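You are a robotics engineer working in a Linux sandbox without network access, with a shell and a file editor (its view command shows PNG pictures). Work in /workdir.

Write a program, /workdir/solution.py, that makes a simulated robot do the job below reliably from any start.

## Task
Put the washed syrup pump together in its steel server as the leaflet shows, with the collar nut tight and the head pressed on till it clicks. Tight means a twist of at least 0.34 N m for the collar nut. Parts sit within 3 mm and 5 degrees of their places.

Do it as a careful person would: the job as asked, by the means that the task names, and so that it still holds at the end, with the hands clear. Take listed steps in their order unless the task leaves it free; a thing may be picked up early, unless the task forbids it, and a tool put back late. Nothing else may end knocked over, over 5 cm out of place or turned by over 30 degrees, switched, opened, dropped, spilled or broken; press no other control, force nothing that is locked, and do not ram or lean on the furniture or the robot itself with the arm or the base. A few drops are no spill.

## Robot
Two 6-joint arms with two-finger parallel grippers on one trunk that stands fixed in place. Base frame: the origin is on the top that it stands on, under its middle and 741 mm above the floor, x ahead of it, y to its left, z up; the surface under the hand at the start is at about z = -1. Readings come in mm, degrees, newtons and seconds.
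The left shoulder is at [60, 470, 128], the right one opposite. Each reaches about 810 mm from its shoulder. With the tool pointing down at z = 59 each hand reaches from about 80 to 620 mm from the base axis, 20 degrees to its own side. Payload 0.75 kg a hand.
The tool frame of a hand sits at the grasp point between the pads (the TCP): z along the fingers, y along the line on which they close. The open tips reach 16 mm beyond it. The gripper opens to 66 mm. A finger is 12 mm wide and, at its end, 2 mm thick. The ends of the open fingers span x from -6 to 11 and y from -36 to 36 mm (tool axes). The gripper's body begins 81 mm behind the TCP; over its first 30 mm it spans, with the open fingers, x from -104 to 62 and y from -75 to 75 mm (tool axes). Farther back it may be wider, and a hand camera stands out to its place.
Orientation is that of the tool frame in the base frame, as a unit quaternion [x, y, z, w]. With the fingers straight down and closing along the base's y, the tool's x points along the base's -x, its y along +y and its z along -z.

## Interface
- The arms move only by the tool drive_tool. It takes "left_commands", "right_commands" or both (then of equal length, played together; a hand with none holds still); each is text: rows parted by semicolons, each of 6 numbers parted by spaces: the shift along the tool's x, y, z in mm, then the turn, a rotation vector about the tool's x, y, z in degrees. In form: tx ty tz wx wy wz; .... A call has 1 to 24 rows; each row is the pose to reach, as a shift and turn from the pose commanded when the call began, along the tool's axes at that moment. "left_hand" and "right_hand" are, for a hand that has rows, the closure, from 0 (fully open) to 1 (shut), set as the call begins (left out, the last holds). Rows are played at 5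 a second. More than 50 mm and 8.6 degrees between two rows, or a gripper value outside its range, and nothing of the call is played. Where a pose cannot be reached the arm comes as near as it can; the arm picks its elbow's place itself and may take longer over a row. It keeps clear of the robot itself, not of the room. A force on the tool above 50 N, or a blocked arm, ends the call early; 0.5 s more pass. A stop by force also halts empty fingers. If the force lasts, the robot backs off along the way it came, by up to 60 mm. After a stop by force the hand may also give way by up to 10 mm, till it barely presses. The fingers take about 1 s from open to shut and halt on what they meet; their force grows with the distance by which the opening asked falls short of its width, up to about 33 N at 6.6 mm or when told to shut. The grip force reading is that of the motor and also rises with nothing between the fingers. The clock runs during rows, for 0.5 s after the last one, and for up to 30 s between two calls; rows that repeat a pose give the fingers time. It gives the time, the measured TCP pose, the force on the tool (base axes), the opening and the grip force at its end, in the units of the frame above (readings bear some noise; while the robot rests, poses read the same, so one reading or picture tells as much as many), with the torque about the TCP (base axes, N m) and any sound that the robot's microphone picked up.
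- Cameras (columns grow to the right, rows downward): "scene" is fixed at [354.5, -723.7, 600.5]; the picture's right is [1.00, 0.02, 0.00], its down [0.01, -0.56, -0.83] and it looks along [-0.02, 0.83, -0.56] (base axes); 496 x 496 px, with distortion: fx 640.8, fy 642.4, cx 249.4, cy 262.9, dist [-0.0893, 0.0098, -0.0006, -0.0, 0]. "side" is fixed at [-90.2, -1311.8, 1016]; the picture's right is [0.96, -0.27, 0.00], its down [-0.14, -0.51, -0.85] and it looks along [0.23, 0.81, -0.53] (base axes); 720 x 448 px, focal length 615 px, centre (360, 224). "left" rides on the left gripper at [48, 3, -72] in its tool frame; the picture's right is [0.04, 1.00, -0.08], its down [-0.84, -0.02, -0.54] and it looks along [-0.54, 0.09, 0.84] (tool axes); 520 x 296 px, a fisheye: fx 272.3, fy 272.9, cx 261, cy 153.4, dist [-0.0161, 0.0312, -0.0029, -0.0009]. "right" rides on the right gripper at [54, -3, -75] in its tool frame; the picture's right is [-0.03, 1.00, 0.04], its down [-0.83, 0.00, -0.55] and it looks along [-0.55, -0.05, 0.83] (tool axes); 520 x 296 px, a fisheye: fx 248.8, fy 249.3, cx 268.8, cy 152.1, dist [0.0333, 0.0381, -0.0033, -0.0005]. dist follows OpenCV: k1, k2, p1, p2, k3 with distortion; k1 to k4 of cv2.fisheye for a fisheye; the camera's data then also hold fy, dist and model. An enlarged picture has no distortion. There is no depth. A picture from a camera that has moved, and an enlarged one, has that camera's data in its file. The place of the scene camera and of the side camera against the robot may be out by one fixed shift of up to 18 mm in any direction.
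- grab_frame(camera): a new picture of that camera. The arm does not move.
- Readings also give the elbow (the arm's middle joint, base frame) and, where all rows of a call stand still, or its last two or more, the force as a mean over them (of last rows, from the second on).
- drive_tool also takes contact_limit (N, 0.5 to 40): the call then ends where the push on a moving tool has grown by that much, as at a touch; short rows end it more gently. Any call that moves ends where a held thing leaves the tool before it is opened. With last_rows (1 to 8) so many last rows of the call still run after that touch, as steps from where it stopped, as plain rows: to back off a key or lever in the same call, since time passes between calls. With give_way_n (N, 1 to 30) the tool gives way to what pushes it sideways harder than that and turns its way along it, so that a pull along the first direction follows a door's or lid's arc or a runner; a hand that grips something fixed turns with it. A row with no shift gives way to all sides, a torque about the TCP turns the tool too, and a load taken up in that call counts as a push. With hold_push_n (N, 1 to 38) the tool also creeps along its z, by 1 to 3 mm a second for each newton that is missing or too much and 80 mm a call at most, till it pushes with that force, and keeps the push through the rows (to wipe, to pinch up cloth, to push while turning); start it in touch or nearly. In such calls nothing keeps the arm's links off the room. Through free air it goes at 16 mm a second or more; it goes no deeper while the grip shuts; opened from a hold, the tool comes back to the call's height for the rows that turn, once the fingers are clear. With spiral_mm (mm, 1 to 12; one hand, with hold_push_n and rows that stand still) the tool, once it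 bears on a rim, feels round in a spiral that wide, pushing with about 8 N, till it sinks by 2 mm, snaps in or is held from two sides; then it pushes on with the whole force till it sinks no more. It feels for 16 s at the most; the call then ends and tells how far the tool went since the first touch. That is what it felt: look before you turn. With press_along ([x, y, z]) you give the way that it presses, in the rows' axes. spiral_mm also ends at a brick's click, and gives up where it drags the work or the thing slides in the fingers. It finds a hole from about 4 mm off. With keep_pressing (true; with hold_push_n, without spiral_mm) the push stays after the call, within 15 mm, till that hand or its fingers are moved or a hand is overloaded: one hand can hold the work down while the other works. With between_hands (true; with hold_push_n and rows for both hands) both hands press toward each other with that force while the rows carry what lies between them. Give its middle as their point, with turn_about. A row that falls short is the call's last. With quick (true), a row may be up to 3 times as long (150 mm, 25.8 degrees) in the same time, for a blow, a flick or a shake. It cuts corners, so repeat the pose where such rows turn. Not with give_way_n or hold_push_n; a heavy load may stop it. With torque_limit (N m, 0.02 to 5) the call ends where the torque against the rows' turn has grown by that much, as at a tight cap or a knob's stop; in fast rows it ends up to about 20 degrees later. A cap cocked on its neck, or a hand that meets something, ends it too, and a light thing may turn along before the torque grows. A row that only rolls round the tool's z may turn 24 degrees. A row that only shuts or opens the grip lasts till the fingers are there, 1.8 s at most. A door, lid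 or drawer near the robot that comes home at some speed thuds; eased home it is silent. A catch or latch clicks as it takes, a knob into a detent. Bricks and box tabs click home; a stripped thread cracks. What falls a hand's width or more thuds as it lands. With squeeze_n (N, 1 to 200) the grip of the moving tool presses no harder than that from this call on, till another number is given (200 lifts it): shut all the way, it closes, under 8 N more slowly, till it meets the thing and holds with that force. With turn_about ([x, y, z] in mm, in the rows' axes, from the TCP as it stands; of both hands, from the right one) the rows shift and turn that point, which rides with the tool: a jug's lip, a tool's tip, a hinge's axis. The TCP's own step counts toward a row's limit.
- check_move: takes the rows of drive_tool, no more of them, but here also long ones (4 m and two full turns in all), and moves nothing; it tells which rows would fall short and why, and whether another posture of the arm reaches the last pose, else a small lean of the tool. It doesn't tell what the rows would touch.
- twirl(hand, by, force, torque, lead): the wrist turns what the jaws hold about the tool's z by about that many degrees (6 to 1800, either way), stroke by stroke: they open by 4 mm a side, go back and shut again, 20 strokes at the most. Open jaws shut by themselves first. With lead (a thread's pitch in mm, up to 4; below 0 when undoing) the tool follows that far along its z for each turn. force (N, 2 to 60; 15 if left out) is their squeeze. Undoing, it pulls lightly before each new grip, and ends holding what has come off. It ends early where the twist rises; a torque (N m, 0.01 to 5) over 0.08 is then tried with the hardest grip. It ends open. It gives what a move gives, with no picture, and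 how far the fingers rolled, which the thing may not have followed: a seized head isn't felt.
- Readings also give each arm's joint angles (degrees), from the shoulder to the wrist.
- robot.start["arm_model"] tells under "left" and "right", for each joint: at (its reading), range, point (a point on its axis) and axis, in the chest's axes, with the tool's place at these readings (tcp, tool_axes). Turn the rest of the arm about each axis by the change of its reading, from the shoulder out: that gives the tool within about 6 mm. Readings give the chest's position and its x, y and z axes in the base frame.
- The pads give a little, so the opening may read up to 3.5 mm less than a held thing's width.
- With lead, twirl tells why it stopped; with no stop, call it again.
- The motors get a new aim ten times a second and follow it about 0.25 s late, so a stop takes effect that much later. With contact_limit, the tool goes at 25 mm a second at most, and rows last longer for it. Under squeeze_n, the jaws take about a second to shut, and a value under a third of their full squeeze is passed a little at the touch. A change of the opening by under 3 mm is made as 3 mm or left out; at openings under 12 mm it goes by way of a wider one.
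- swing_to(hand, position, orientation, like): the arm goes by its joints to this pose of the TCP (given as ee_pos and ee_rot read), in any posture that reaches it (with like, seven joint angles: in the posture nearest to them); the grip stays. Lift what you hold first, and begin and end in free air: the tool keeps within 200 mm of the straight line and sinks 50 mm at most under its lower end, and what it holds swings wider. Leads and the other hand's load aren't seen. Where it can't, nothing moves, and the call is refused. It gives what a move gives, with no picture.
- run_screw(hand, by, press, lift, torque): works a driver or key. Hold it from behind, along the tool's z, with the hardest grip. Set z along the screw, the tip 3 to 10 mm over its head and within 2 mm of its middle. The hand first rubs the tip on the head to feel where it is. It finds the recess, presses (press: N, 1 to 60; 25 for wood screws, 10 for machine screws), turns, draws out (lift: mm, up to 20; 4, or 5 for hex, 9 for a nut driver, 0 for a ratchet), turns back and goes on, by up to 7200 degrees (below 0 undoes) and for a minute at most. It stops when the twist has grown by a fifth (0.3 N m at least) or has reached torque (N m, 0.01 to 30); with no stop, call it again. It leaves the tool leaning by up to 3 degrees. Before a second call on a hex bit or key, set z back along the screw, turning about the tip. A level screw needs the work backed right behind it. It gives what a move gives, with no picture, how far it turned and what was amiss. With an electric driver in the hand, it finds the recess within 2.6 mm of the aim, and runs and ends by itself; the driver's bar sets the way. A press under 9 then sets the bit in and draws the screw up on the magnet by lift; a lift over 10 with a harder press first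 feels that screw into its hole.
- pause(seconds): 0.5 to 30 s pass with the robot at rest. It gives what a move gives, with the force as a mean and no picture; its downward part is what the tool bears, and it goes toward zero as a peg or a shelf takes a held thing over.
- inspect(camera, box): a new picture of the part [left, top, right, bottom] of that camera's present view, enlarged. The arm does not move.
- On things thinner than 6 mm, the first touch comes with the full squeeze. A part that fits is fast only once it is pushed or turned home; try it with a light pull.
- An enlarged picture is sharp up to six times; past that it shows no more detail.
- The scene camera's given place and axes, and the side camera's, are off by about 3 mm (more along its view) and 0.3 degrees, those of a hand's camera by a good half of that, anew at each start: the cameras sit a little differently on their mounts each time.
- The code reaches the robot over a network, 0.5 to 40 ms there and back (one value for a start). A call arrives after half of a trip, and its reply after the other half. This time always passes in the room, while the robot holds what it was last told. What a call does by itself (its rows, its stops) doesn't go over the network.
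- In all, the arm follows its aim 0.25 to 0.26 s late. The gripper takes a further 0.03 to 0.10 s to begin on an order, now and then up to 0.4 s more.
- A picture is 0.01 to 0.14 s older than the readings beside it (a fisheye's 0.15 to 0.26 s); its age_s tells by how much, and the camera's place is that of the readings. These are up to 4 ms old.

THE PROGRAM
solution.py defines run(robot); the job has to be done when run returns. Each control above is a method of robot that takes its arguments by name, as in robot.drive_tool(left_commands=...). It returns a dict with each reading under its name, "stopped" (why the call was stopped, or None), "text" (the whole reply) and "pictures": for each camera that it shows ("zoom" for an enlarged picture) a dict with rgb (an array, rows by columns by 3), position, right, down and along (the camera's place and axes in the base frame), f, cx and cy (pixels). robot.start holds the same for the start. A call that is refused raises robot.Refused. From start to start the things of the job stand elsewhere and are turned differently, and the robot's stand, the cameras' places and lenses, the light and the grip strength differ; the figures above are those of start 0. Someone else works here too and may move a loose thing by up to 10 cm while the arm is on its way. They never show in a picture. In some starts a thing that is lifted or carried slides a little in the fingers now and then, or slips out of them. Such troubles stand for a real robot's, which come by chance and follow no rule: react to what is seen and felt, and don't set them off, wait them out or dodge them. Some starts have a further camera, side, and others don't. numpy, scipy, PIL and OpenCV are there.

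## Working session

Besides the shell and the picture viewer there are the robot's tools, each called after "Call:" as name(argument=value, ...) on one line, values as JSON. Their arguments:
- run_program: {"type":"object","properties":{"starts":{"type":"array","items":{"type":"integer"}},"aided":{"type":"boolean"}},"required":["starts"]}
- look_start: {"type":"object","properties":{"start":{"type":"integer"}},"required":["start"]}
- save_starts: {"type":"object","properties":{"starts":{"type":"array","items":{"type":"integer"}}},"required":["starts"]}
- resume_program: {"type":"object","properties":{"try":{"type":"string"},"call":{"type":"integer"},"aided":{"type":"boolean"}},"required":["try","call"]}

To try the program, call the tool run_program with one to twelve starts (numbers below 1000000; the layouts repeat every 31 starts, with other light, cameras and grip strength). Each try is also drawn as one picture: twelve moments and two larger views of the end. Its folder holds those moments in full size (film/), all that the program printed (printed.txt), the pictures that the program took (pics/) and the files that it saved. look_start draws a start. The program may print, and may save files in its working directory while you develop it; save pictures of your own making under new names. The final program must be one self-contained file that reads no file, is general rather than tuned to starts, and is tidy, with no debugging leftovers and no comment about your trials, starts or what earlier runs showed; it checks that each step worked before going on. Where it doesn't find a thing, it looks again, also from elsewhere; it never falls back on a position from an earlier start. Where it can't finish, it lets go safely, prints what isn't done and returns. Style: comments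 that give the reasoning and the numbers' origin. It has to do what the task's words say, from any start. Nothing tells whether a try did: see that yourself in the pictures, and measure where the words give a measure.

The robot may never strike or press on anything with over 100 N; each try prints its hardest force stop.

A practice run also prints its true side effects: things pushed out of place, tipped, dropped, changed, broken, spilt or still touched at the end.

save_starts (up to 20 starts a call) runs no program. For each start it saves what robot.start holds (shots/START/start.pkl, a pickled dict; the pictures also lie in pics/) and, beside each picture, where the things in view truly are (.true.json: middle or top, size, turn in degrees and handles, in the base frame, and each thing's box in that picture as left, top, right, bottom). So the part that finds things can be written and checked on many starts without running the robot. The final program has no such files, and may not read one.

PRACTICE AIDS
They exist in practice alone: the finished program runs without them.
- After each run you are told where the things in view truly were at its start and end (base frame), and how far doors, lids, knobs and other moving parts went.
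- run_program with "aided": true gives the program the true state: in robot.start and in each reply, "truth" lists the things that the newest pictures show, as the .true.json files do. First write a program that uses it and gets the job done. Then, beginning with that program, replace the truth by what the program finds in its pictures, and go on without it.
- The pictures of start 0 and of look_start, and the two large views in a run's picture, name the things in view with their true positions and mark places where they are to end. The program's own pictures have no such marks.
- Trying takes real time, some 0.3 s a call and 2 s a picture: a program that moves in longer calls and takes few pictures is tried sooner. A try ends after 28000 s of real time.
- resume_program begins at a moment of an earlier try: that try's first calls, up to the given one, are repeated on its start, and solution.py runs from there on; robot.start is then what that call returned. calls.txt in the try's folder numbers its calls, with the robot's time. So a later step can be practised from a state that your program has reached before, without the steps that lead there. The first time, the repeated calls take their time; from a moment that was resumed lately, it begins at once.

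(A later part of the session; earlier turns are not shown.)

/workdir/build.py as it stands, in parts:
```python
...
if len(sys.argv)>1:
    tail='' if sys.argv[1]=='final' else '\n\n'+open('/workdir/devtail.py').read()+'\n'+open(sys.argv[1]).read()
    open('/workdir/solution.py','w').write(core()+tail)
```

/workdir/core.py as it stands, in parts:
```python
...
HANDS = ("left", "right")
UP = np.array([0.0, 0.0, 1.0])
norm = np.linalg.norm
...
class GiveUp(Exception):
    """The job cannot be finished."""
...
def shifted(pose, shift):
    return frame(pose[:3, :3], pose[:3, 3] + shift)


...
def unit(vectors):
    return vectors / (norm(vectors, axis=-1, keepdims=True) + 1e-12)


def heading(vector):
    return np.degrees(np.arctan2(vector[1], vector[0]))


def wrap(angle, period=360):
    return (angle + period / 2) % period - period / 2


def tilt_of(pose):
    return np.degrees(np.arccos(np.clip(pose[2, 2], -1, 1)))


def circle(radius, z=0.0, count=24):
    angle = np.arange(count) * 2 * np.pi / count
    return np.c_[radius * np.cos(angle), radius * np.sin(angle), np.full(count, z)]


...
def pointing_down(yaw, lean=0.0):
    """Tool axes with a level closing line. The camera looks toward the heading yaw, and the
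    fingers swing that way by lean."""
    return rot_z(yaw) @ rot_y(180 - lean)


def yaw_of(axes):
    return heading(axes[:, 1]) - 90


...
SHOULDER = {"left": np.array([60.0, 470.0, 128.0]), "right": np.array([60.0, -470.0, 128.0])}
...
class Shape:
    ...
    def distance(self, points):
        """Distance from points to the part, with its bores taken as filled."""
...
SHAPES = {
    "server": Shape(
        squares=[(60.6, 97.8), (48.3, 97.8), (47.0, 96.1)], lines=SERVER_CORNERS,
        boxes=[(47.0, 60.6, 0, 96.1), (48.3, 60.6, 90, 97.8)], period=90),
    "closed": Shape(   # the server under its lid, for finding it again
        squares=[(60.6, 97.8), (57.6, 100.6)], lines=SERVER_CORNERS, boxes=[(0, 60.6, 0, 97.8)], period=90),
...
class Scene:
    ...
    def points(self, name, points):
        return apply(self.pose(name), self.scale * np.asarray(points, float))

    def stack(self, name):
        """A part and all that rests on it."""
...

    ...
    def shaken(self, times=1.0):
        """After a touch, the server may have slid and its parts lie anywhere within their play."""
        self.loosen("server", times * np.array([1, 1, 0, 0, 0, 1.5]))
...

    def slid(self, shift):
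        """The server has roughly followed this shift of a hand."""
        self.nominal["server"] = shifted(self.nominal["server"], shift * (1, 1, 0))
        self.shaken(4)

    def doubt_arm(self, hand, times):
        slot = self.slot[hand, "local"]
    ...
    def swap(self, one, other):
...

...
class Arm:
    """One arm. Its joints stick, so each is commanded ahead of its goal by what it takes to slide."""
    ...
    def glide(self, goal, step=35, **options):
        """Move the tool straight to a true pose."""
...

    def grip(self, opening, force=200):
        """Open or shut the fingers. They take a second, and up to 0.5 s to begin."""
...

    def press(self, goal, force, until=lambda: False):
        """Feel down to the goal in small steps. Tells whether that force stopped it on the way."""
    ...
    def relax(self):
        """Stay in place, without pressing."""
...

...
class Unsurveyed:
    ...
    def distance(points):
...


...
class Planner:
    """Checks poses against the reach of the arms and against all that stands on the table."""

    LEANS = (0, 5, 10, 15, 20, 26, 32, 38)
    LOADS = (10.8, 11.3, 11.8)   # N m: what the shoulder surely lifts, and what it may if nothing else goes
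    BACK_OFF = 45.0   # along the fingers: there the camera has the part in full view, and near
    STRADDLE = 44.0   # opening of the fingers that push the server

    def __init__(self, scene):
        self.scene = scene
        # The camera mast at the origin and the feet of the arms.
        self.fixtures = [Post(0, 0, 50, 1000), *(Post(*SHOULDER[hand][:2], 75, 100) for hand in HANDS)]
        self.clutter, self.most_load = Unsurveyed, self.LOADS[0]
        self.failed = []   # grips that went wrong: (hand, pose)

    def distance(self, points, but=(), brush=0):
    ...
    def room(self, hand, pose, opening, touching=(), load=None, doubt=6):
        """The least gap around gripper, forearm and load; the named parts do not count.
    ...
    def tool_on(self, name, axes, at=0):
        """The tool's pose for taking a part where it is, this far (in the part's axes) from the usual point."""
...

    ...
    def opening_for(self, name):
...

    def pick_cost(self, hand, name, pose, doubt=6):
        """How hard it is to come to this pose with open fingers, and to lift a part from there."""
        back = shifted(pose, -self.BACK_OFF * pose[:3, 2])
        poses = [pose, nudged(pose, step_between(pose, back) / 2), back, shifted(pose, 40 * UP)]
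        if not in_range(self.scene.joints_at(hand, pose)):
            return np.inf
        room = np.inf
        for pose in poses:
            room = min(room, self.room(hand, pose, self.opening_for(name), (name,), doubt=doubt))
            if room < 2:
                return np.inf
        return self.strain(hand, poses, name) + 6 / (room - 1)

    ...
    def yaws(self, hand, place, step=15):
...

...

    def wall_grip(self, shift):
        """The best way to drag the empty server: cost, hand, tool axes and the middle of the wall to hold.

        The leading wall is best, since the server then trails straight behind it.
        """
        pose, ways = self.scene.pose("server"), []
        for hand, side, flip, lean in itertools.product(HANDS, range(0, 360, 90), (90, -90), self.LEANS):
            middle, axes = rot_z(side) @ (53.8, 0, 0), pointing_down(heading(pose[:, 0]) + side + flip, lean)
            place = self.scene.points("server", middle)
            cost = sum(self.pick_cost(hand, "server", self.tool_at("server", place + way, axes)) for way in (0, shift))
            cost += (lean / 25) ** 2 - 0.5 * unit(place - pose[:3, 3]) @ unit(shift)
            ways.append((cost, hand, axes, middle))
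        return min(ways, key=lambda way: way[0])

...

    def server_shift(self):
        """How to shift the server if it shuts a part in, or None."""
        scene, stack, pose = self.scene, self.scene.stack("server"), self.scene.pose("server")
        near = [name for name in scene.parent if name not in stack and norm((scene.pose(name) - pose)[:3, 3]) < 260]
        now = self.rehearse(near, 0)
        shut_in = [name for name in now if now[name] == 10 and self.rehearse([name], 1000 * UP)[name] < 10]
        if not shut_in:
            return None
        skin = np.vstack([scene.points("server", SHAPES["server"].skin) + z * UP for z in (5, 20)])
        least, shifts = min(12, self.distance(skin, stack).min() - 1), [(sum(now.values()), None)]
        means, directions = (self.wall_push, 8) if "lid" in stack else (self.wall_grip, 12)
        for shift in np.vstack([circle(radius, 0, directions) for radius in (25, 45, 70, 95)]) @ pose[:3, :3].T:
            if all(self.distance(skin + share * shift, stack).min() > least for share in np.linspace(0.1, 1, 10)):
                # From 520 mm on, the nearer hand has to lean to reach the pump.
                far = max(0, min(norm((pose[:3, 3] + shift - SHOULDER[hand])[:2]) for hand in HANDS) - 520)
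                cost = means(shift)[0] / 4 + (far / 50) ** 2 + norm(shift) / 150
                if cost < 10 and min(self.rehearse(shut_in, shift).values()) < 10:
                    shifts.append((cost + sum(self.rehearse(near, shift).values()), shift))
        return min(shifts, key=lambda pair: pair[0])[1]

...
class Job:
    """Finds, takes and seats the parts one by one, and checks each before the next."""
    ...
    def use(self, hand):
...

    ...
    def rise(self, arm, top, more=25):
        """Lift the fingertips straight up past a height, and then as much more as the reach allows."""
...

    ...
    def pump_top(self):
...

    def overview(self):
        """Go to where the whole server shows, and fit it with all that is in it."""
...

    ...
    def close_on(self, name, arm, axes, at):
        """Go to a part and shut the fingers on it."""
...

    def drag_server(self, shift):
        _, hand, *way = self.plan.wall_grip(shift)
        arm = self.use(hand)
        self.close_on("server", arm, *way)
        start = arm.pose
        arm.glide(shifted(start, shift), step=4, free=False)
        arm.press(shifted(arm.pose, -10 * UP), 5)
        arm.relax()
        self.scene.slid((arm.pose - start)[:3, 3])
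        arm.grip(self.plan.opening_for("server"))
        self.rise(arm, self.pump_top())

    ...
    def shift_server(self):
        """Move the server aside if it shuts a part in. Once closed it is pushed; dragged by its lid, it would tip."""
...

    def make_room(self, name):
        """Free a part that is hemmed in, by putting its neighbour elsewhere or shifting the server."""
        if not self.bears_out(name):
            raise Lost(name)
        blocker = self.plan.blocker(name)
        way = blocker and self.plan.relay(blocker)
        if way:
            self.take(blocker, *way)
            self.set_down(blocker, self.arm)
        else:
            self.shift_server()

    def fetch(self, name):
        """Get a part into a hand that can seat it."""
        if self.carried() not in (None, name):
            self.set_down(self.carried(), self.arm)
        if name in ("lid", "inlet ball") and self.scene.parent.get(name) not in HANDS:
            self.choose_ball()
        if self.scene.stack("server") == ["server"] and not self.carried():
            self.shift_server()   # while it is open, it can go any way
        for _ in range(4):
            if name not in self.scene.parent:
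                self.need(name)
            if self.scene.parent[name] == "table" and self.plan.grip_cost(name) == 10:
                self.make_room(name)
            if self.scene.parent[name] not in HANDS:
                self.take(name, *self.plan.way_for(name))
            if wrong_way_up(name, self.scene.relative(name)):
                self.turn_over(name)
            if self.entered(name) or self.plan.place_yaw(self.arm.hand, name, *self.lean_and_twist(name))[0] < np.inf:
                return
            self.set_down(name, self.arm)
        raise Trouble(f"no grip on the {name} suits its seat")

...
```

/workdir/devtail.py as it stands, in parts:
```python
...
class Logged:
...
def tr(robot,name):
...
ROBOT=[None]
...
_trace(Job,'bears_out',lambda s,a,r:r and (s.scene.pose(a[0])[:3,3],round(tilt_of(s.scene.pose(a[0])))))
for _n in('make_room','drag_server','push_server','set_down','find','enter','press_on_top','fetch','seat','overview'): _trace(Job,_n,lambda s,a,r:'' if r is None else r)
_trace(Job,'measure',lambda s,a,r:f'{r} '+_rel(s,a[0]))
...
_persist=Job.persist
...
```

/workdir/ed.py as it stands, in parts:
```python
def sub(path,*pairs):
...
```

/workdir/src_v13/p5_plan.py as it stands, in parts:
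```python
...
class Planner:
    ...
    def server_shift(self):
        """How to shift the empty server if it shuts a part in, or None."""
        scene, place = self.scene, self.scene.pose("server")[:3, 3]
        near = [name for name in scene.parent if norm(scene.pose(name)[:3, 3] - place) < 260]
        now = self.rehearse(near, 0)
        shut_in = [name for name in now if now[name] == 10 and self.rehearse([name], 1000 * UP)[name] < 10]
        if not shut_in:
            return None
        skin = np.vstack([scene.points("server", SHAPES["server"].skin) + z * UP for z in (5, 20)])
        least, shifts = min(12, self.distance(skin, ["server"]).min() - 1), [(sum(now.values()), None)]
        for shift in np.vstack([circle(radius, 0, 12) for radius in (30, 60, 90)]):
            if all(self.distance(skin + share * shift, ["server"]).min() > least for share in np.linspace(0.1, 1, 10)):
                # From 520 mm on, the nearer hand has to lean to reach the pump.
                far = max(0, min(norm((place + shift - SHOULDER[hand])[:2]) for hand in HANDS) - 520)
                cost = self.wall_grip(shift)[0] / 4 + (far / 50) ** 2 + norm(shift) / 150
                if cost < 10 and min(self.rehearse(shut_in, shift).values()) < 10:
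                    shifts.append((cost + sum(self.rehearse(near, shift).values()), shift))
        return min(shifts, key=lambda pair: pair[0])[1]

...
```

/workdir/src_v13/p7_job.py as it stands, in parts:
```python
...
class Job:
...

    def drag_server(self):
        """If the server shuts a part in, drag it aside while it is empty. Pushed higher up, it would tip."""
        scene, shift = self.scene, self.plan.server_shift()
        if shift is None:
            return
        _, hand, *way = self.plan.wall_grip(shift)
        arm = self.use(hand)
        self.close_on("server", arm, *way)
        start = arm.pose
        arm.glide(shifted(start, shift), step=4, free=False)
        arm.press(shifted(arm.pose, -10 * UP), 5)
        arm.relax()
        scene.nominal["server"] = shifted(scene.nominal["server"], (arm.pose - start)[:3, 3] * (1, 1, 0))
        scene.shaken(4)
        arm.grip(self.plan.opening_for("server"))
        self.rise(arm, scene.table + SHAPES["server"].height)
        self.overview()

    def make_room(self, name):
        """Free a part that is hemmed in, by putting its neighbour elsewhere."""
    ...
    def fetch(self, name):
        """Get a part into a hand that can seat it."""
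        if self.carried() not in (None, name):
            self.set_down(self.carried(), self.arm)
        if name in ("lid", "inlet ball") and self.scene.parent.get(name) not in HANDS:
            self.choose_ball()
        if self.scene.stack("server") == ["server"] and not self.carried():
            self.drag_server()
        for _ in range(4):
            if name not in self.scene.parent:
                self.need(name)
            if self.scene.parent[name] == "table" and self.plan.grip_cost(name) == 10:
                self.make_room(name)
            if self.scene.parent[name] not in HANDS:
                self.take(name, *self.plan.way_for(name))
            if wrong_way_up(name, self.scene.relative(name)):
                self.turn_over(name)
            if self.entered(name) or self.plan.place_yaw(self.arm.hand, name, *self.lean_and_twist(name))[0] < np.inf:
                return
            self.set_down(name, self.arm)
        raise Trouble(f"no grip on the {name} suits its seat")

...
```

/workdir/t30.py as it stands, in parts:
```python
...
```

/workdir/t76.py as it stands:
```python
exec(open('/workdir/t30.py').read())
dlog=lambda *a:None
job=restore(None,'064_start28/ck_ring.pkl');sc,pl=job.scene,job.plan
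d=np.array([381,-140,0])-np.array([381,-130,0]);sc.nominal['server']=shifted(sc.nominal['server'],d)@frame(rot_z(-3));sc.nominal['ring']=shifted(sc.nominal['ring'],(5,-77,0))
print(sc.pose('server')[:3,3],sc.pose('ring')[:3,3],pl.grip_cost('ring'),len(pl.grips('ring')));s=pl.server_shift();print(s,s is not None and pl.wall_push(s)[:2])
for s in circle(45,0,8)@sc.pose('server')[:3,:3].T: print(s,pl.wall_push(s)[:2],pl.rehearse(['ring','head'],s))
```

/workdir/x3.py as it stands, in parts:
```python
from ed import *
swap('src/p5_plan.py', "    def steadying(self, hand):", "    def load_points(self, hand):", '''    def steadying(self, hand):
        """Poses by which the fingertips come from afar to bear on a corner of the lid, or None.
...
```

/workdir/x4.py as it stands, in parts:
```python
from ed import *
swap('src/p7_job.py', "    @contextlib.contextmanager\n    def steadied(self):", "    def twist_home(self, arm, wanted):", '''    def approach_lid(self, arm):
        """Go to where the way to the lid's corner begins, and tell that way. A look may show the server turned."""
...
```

```bash
cd /workdir && rm -rf src_v14push; cp -r src src_v14push && python3 - <<'E'
from ed import *
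swap('src/p5_plan.py','    def wall_grip(self, shift):','    def server_shift(self):','''    def handles(self, hand, shift):
        """By what the server can be dragged: the part, its point, the tool's yaw, and a cost.

        Of the open server the leading wall is best, since it then trails straight behind. The closed one
        is held by the pump's neck, with one finger ahead of the other so that it cannot tip.
        """
        pose = self.scene.pose("server")
        neck = next((name for name in ("nut", "cylinder", "lid") if name in self.scene.pinned), None)
        if neck:
            return [(neck, 0, yaw, (wrap(yaw + 90 - heading(shift), 180) / 30) ** 2)
                    for yaw in self.yaws(hand, pose[:3, 3])]
        walls = circle(53.8, 0, 4)
        return [("server", middle, heading(out) + flip, -0.5 * unit(out) @ unit(shift))
                for middle, out in zip(walls, walls @ pose[:3, :3].T) for flip in (90, -90)]

    def drag_grip(self, shift):
        """The best way to drag the server: cost, the part to hold, hand, tool axes and point."""
        ways = []
        for hand, lean in itertools.product(HANDS, self.LEANS):
            for name, at, yaw, cost in self.handles(hand, shift):
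                axes = pointing_down(yaw, lean)
                cost += sum(self.pick_cost(hand, "server", shifted(self.tool_on(name, axes, at), way))
                            for way in (0, shift))
                ways.append((cost + (lean / 25) ** 2, name, hand, axes, at))
        return min(ways, key=lambda way: way[0])

''')
sub('src/p5_plan.py','''    STRADDLE = 44.0   # opening of the fingers that push the server
''','','''        means, directions = (self.wall_push, 8) if "lid" in stack else (self.wall_grip, 12)
''','','circle(radius, 0, directions)','circle(radius, 0, 12)','means(shift)[0]','self.drag_grip(shift)[0]',
'self.room(hand, pose, self.opening_for(name), (name,), doubt=doubt))','self.room(hand, pose, self.opening_for(name), self.scene.stack(name), doubt=doubt))')
swap('src/p7_job.py','    def drag_server(self, shift):','    def make_room(self, name):','''    def drag_server(self):
        """If the server shuts a part in, drag it aside. The hand sinks a little, so as not to lift the lid."""
        scene, shift = self.scene, self.plan.server_shift()
        if shift is None:
            return
        _, name, hand, *way = self.plan.drag_grip(shift)
        arm = self.use(hand)
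        self.close_on(name, arm, *way)
        start = arm.pose
        arm.glide(shifted(start, shift - UP), step=4, free=False)
        arm.press(shifted(arm.pose, -10 * UP), 5)
        arm.relax()
        scene.nominal["server"] = shifted(scene.nominal["server"], (arm.pose - start)[:3, 3] * (1, 1, 0))
        scene.shaken(4)
        arm.grip(self.plan.opening_for(name))
        self.rise(arm, self.pump_top())
        self.overview()

''')
sub('src/p7_job.py','''            self.shift_server()   # while it is open, it can go any way
''','''            self.drag_server()
''','self.shift_server()','self.drag_server()')
sub('src/p3_filter.py','''    def slid(self, shift):
        """The server has roughly followed this shift of a hand."""
        self.nominal["server"] = shifted(self.nominal["server"], shift * (1, 1, 0))
        self.shaken(4)

''','')
sub('devtail.py',"'push_server',","")
E
cat > e20.py <<'E'
def forced(job):
    sc,pl=job.scene,job.plan;stack=sc.stack('server');pose=sc.pose('server')
    skin=np.vstack([sc.points("server", SHAPES["server"].skin) + z * UP for z in (5, 20)]);least=min(12,pl.distance(skin,stack).min()-1)
    for R in (45,25):
        ok=[s for s in circle(R,0,12)@pose[:3,:3].T if all(pl.distance(skin+k*s,stack).min()>least for k in np.linspace(.1,1,10))
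            and min(norm((pose[:3,3]+s-SHOULDER[h])[:2]) for h in HANDS)<max(540,min(norm((pose[:3,3]-SHOULDER[h])[:2]) for h in HANDS)+5)]
        if ok: break
    s=next((ok[k] for k in sc.random.permutation(len(ok)) if pl.drag_grip(ok[k])[0]<40),None)
    if s is None: print('no drag',len(ok));return
    job.overview();a=tr(ROBOT[0],'server');w=pl.drag_grip(s);n=ROBOT[0].n;mid=[]
    def pr(self,*a,**k):
        mid.append(([t[2] for t in tr(ROBOT[0],'server')+tr(ROBOT[0],'lid')],self.reply[self.hand+'_force']));return op(self,*a,**k)
    op=Arm.press;Arm.press=pr;pl.server_shift=lambda:s
    try: job.drag_server()
    finally: Arm.press=op;del pl.server_shift
    b=tr(ROBOT[0],'server')
    print('DRAG',n,len(ok),s[:2].round(),w[1],w[2],'lean',round(180-tilt_of(w[3])),'off',round(wrap(yaw_of(w[3])+90-heading(s),180)),'true',a and b and (np.subtract(b[0][0],a[0][0]),b[0][1]-a[0][1]),'tilt',mid)
_p2=Job.persist
def p2(self,step,name=None):
    if name in('cylinder','inlet ball','nut','ring','outlet ball'): _persist(self,forced,self)
    if name=='outlet ball': raise GiveUp('enough')
    _p2(self,step,name)
Job.persist=p2
_run=run
def run(robot): _run(Logged(robot))
E
python3 build.py e20.py; awk 'length>120' core.py; sed -i 's/wall_push(s)\[:2\]/drag_grip(s)[:3]/g' t76.py; time python3 t76.py
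```

```text
[ 380.97 -137.19   -4.42] [ 475.3  -109.07   -4.42] 10 2
None False
[44.97  1.57  0.  ] (np.float64(0.5744314558945423), 'nut', 'right') {'ring': 10, 'head': np.float64(4.261524074447432)}
[30.69 32.91  0.  ] (np.float64(0.5744322005886235), 'nut', 'right') {'ring': 10, 'head': np.float64(4.261524074447432)}
[-1.57 44.97  0.  ] (np.float64(0.5744333674605178), 'nut', 'right') {'ring': 10, 'head': np.float64(2.8829217359528796)}
[-32.91  30.69   0.  ] (np.float64(0.5744357107994482), 'nut', 'right') {'ring': np.float64(1.9269247994991061), 'head': np.float64(2.149960344836251)}
[-44.97  -1.57   0.  ] (np.float64(0.5744390350216584), 'nut', 'right') {'ring': np.float64(1.0889190323220865), 'head': np.float64(4.261524074447432)}
[-30.69 -32.91   0.  ] (np.float64(0.5744397424181839), 'nut', 'right') {'ring': np.float64(1.6259340307101415), 'head': 10}
[  1.57 -44.97   0.  ] (np.float64(0.574435922966522), 'nut', 'right') {'ring': 10, 'head': 10}
[ 32.91 -30.69   0.  ] (np.float64(0.5744322251141247), 'nut', 'right') {'ring': 10, 'head': 10}
real	1m1.708s
user	1m1.592s
sys	0m0.069s
```

```bash
cd /workdir && ls && cat e20.py && cat t76.py && diff -r src_v13 src | head -400
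```

```text
__pycache__
build.py
core.py
devtail.py
dv.py
e1.py
e10.py
e11.py
e12.py
e13.py
e14.py
e15.py
e16.py
e17.py
e18.py
e19.py
e2.py
e20.py
e3.py
e4.py
e5.py
e6.py
e7.py
e8.py
e9.py
ed.py
final_v13.py
full.py
geo.pkl
geo0.py
lib0.py
m.png
m0.png
m10.png
m2.png
m3.png
mock.py
mon.sh
mon.txt
mont.py
old_devtail.py
old_p7.py
pics
pk.py
plot.py
poses.pkl
replay.py
rp.py
runs
sh.py
shots
solution.py
src
src_v1
src_v10
src_v11
src_v12
src_v13
src_v14push
src_v2
src_v3
src_v4
src_v5
src_v6
src_v7
src_v8
src_v9
start0
t1.py
t10.py
t11.py
t12.py
t13.py
t14.py
t15.py
t16.py
t17.py
t18.py
t19.py
t2.py
t20.py
t21.py
t22.py
t23.py
t24.py
t25.py
t26.py
t27.py
t28.py
t29.py
t3.py
t30.py
t31.py
t32.py
t33.py
t34.py
t35.py
t36.py
t37.py
t38.py
t39.py
t4.py
t40.py
t41.py
t42.py
t43.py
t44.py
t45.py
t46.py
t47.py
t48.py
t49.py
t5.py
t50.py
t51.py
t52.sh
t53.py
t54.py
t55.py
t56.py
t57.py
t58.py
t59.py
t6.py
t60.py
t61.py
t62.py
t63.py
t64.py
t65.py
t66.py
t67.py
t68.py
t69.py
t7.py
t70.py
t71.py
t72.py
t73.py
t74.py
t75.py
t76.py
t77.py
t8.py
t9.py
tt.py
tune.py
x1.py
x2.py
x3.py
x4.py
def forced(job):
    sc,pl=job.scene,job.plan;stack=sc.stack('server');pose=sc.pose('server')
    skin=np.vstack([sc.points("server", SHAPES["server"].skin) + z * UP for z in (5, 20)]);least=min(12,pl.distance(skin,stack).min()-1)
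    for R in (45,25):
        ok=[s for s in circle(R,0,12)@pose[:3,:3].T if all(pl.distance(skin+k*s,stack).min()>least for k in np.linspace(.1,1,10))
            and min(norm((pose[:3,3]+s-SHOULDER[h])[:2]) for h in HANDS)<max(540,min(norm((pose[:3,3]-SHOULDER[h])[:2]) for h in HANDS)+5)]
        if ok: break
    s=next((ok[k] for k in sc.random.permutation(len(ok)) if pl.drag_grip(ok[k])[0]<40),None)
    if s is None: print('no drag',len(ok));return
    job.overview();a=tr(ROBOT[0],'server');w=pl.drag_grip(s);n=ROBOT[0].n;mid=[]
    def pr(self,*a,**k):
        mid.append(([t[2] for t in tr(ROBOT[0],'server')+tr(ROBOT[0],'lid')],self.reply[self.hand+'_force']));return op(self,*a,**k)
    op=Arm.press;Arm.press=pr;pl.server_shift=lambda:s
    try: job.drag_server()
    finally: Arm.press=op;del pl.server_shift
    b=tr(ROBOT[0],'server')
    print('DRAG',n,len(ok),s[:2].round(),w[1],w[2],'lean',round(180-tilt_of(w[3])),'off',round(wrap(yaw_of(w[3])+90-heading(s),180)),'true',a and b and (np.subtract(b[0][0],a[0][0]),b[0][1]-a[0][1]),'tilt',mid)
_p2=Job.persist
def p2(self,step,name=None):
    if name in('cylinder','inlet ball','nut','ring','outlet ball'): _persist(self,forced,self)
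    if name=='outlet ball': raise GiveUp('enough')
    _p2(self,step,name)
Job.persist=p2
_run=run
def run(robot): _run(Logged(robot))
exec(open('/workdir/t30.py').read())
dlog=lambda *a:None
job=restore(None,'064_start28/ck_ring.pkl');sc,pl=job.scene,job.plan
d=np.array([381,-140,0])-np.array([381,-130,0]);sc.nominal['server']=shifted(sc.nominal['server'],d)@frame(rot_z(-3));sc.nominal['ring']=shifted(sc.nominal['ring'],(5,-77,0))
print(sc.pose('server')[:3,3],sc.pose('ring')[:3,3],pl.grip_cost('ring'),len(pl.grips('ring')));s=pl.server_shift();print(s,s is not None and pl.drag_grip(s)[:3])
for s in circle(45,0,8)@sc.pose('server')[:3,:3].T: print(s,pl.drag_grip(s)[:3],pl.rehearse(['ring','head'],s))
diff -r src_v13/p5_plan.py src/p5_plan.py
197c197
<             room = min(room, self.room(hand, pose, self.opening_for(name), (name,), doubt=doubt))
---
>             room = min(room, self.room(hand, pose, self.opening_for(name), self.scene.stack(name), doubt=doubt))
295,296c295,296
<     def wall_grip(self, shift):
<         """The best way to drag the empty server: cost, hand, tool axes and the middle of the wall to hold.
---
>     def handles(self, hand, shift):
>         """By what the server can be dragged: the part, its point, the tool's yaw, and a cost.
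298c298,299
<         The leading wall is best, since the server then trails straight behind it.
---
>         Of the open server the leading wall is best, since it then trails straight behind. The closed one
>         is held by the pump's neck, with one finger ahead of the other so that it cannot tip.
300,306c301,318
<         pose, ways = self.scene.pose("server"), []
<         for hand, side, flip, lean in itertools.product(HANDS, range(0, 360, 90), (90, -90), self.LEANS):
<             middle, axes = rot_z(side) @ (53.8, 0, 0), pointing_down(heading(pose[:, 0]) + side + flip, lean)
<             place = self.scene.points("server", middle)
<             cost = sum(self.pick_cost(hand, "server", self.tool_at("server", place + way, axes)) for way in (0, shift))
<             cost += (lean / 25) ** 2 - 0.5 * unit(place - pose[:3, 3]) @ unit(shift)
<             ways.append((cost, hand, axes, middle))
---
>         pose = self.scene.pose("server")
>         neck = next((name for name in ("nut", "cylinder", "lid") if name in self.scene.pinned), None)
>         if neck:
>             return [(neck, 0, yaw, (wrap(yaw + 90 - heading(shift), 180) / 30) ** 2)
>                     for yaw in self.yaws(hand, pose[:3, 3])]
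>         walls = circle(53.8, 0, 4)
>         return [("server", middle, heading(out) + flip, -0.5 * unit(out) @ unit(shift))
>                 for middle, out in zip(walls, walls @ pose[:3, :3].T) for flip in (90, -90)]
> 
>     def drag_grip(self, shift):
>         """The best way to drag the server: cost, the part to hold, hand, tool axes and point."""
>         ways = []
>         for hand, lean in itertools.product(HANDS, self.LEANS):
>             for name, at, yaw, cost in self.handles(hand, shift):
>                 axes = pointing_down(yaw, lean)
>                 cost += sum(self.pick_cost(hand, "server", shifted(self.tool_on(name, axes, at), way))
>                             for way in (0, shift))
>                 ways.append((cost + (lean / 25) ** 2, name, hand, axes, at))
310,312c322,324
<         """How to shift the empty server if it shuts a part in, or None."""
<         scene, place = self.scene, self.scene.pose("server")[:3, 3]
<         near = [name for name in scene.parent if norm(scene.pose(name)[:3, 3] - place) < 260]
---
>         """How to shift the server if it shuts a part in, or None."""
>         scene, stack, pose = self.scene, self.scene.stack("server"), self.scene.pose("server")
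>         near = [name for name in scene.parent if name not in stack and norm((scene.pose(name) - pose)[:3, 3]) < 260]
318,320c330,332
<         least, shifts = min(12, self.distance(skin, ["server"]).min() - 1), [(sum(now.values()), None)]
<         for shift in np.vstack([circle(radius, 0, 12) for radius in (30, 60, 90)]):
<             if all(self.distance(skin + share * shift, ["server"]).min() > least for share in np.linspace(0.1, 1, 10)):
---
>         least, shifts = min(12, self.distance(skin, stack).min() - 1), [(sum(now.values()), None)]
>         for shift in np.vstack([circle(radius, 0, 12) for radius in (25, 45, 70, 95)]) @ pose[:3, :3].T:
>             if all(self.distance(skin + share * shift, stack).min() > least for share in np.linspace(0.1, 1, 10)):
322,323c334,335
<                 far = max(0, min(norm((place + shift - SHOULDER[hand])[:2]) for hand in HANDS) - 520)
<                 cost = self.wall_grip(shift)[0] / 4 + (far / 50) ** 2 + norm(shift) / 150
---
>                 far = max(0, min(norm((pose[:3, 3] + shift - SHOULDER[hand])[:2]) for hand in HANDS) - 520)
>                 cost = self.drag_grip(shift)[0] / 4 + (far / 50) ** 2 + norm(shift) / 150
diff -r src_v13/p7_job.py src/p7_job.py
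280c280
<         """If the server shuts a part in, drag it aside while it is empty. Pushed higher up, it would tip."""
---
>         """If the server shuts a part in, drag it aside. The hand sinks a little, so as not to lift the lid."""
284c284
<         _, hand, *way = self.plan.wall_grip(shift)
---
>         _, name, hand, *way = self.plan.drag_grip(shift)
286c286
<         self.close_on("server", arm, *way)
---
>         self.close_on(name, arm, *way)
288c288
<         arm.glide(shifted(start, shift), step=4, free=False)
---
>         arm.glide(shifted(start, shift - UP), step=4, free=False)
293,294c293,294
<         arm.grip(self.plan.opening_for("server"))
<         self.rise(arm, scene.table + SHAPES["server"].height)
---
>         arm.grip(self.plan.opening_for(name))
>         self.rise(arm, self.pump_top())
298c298
<         """Free a part that is hemmed in, by putting its neighbour elsewhere."""
---
>         """Free a part that is hemmed in, by putting its neighbour elsewhere or shifting the server."""
305a306,307
>         else:
>             self.drag_server()
```

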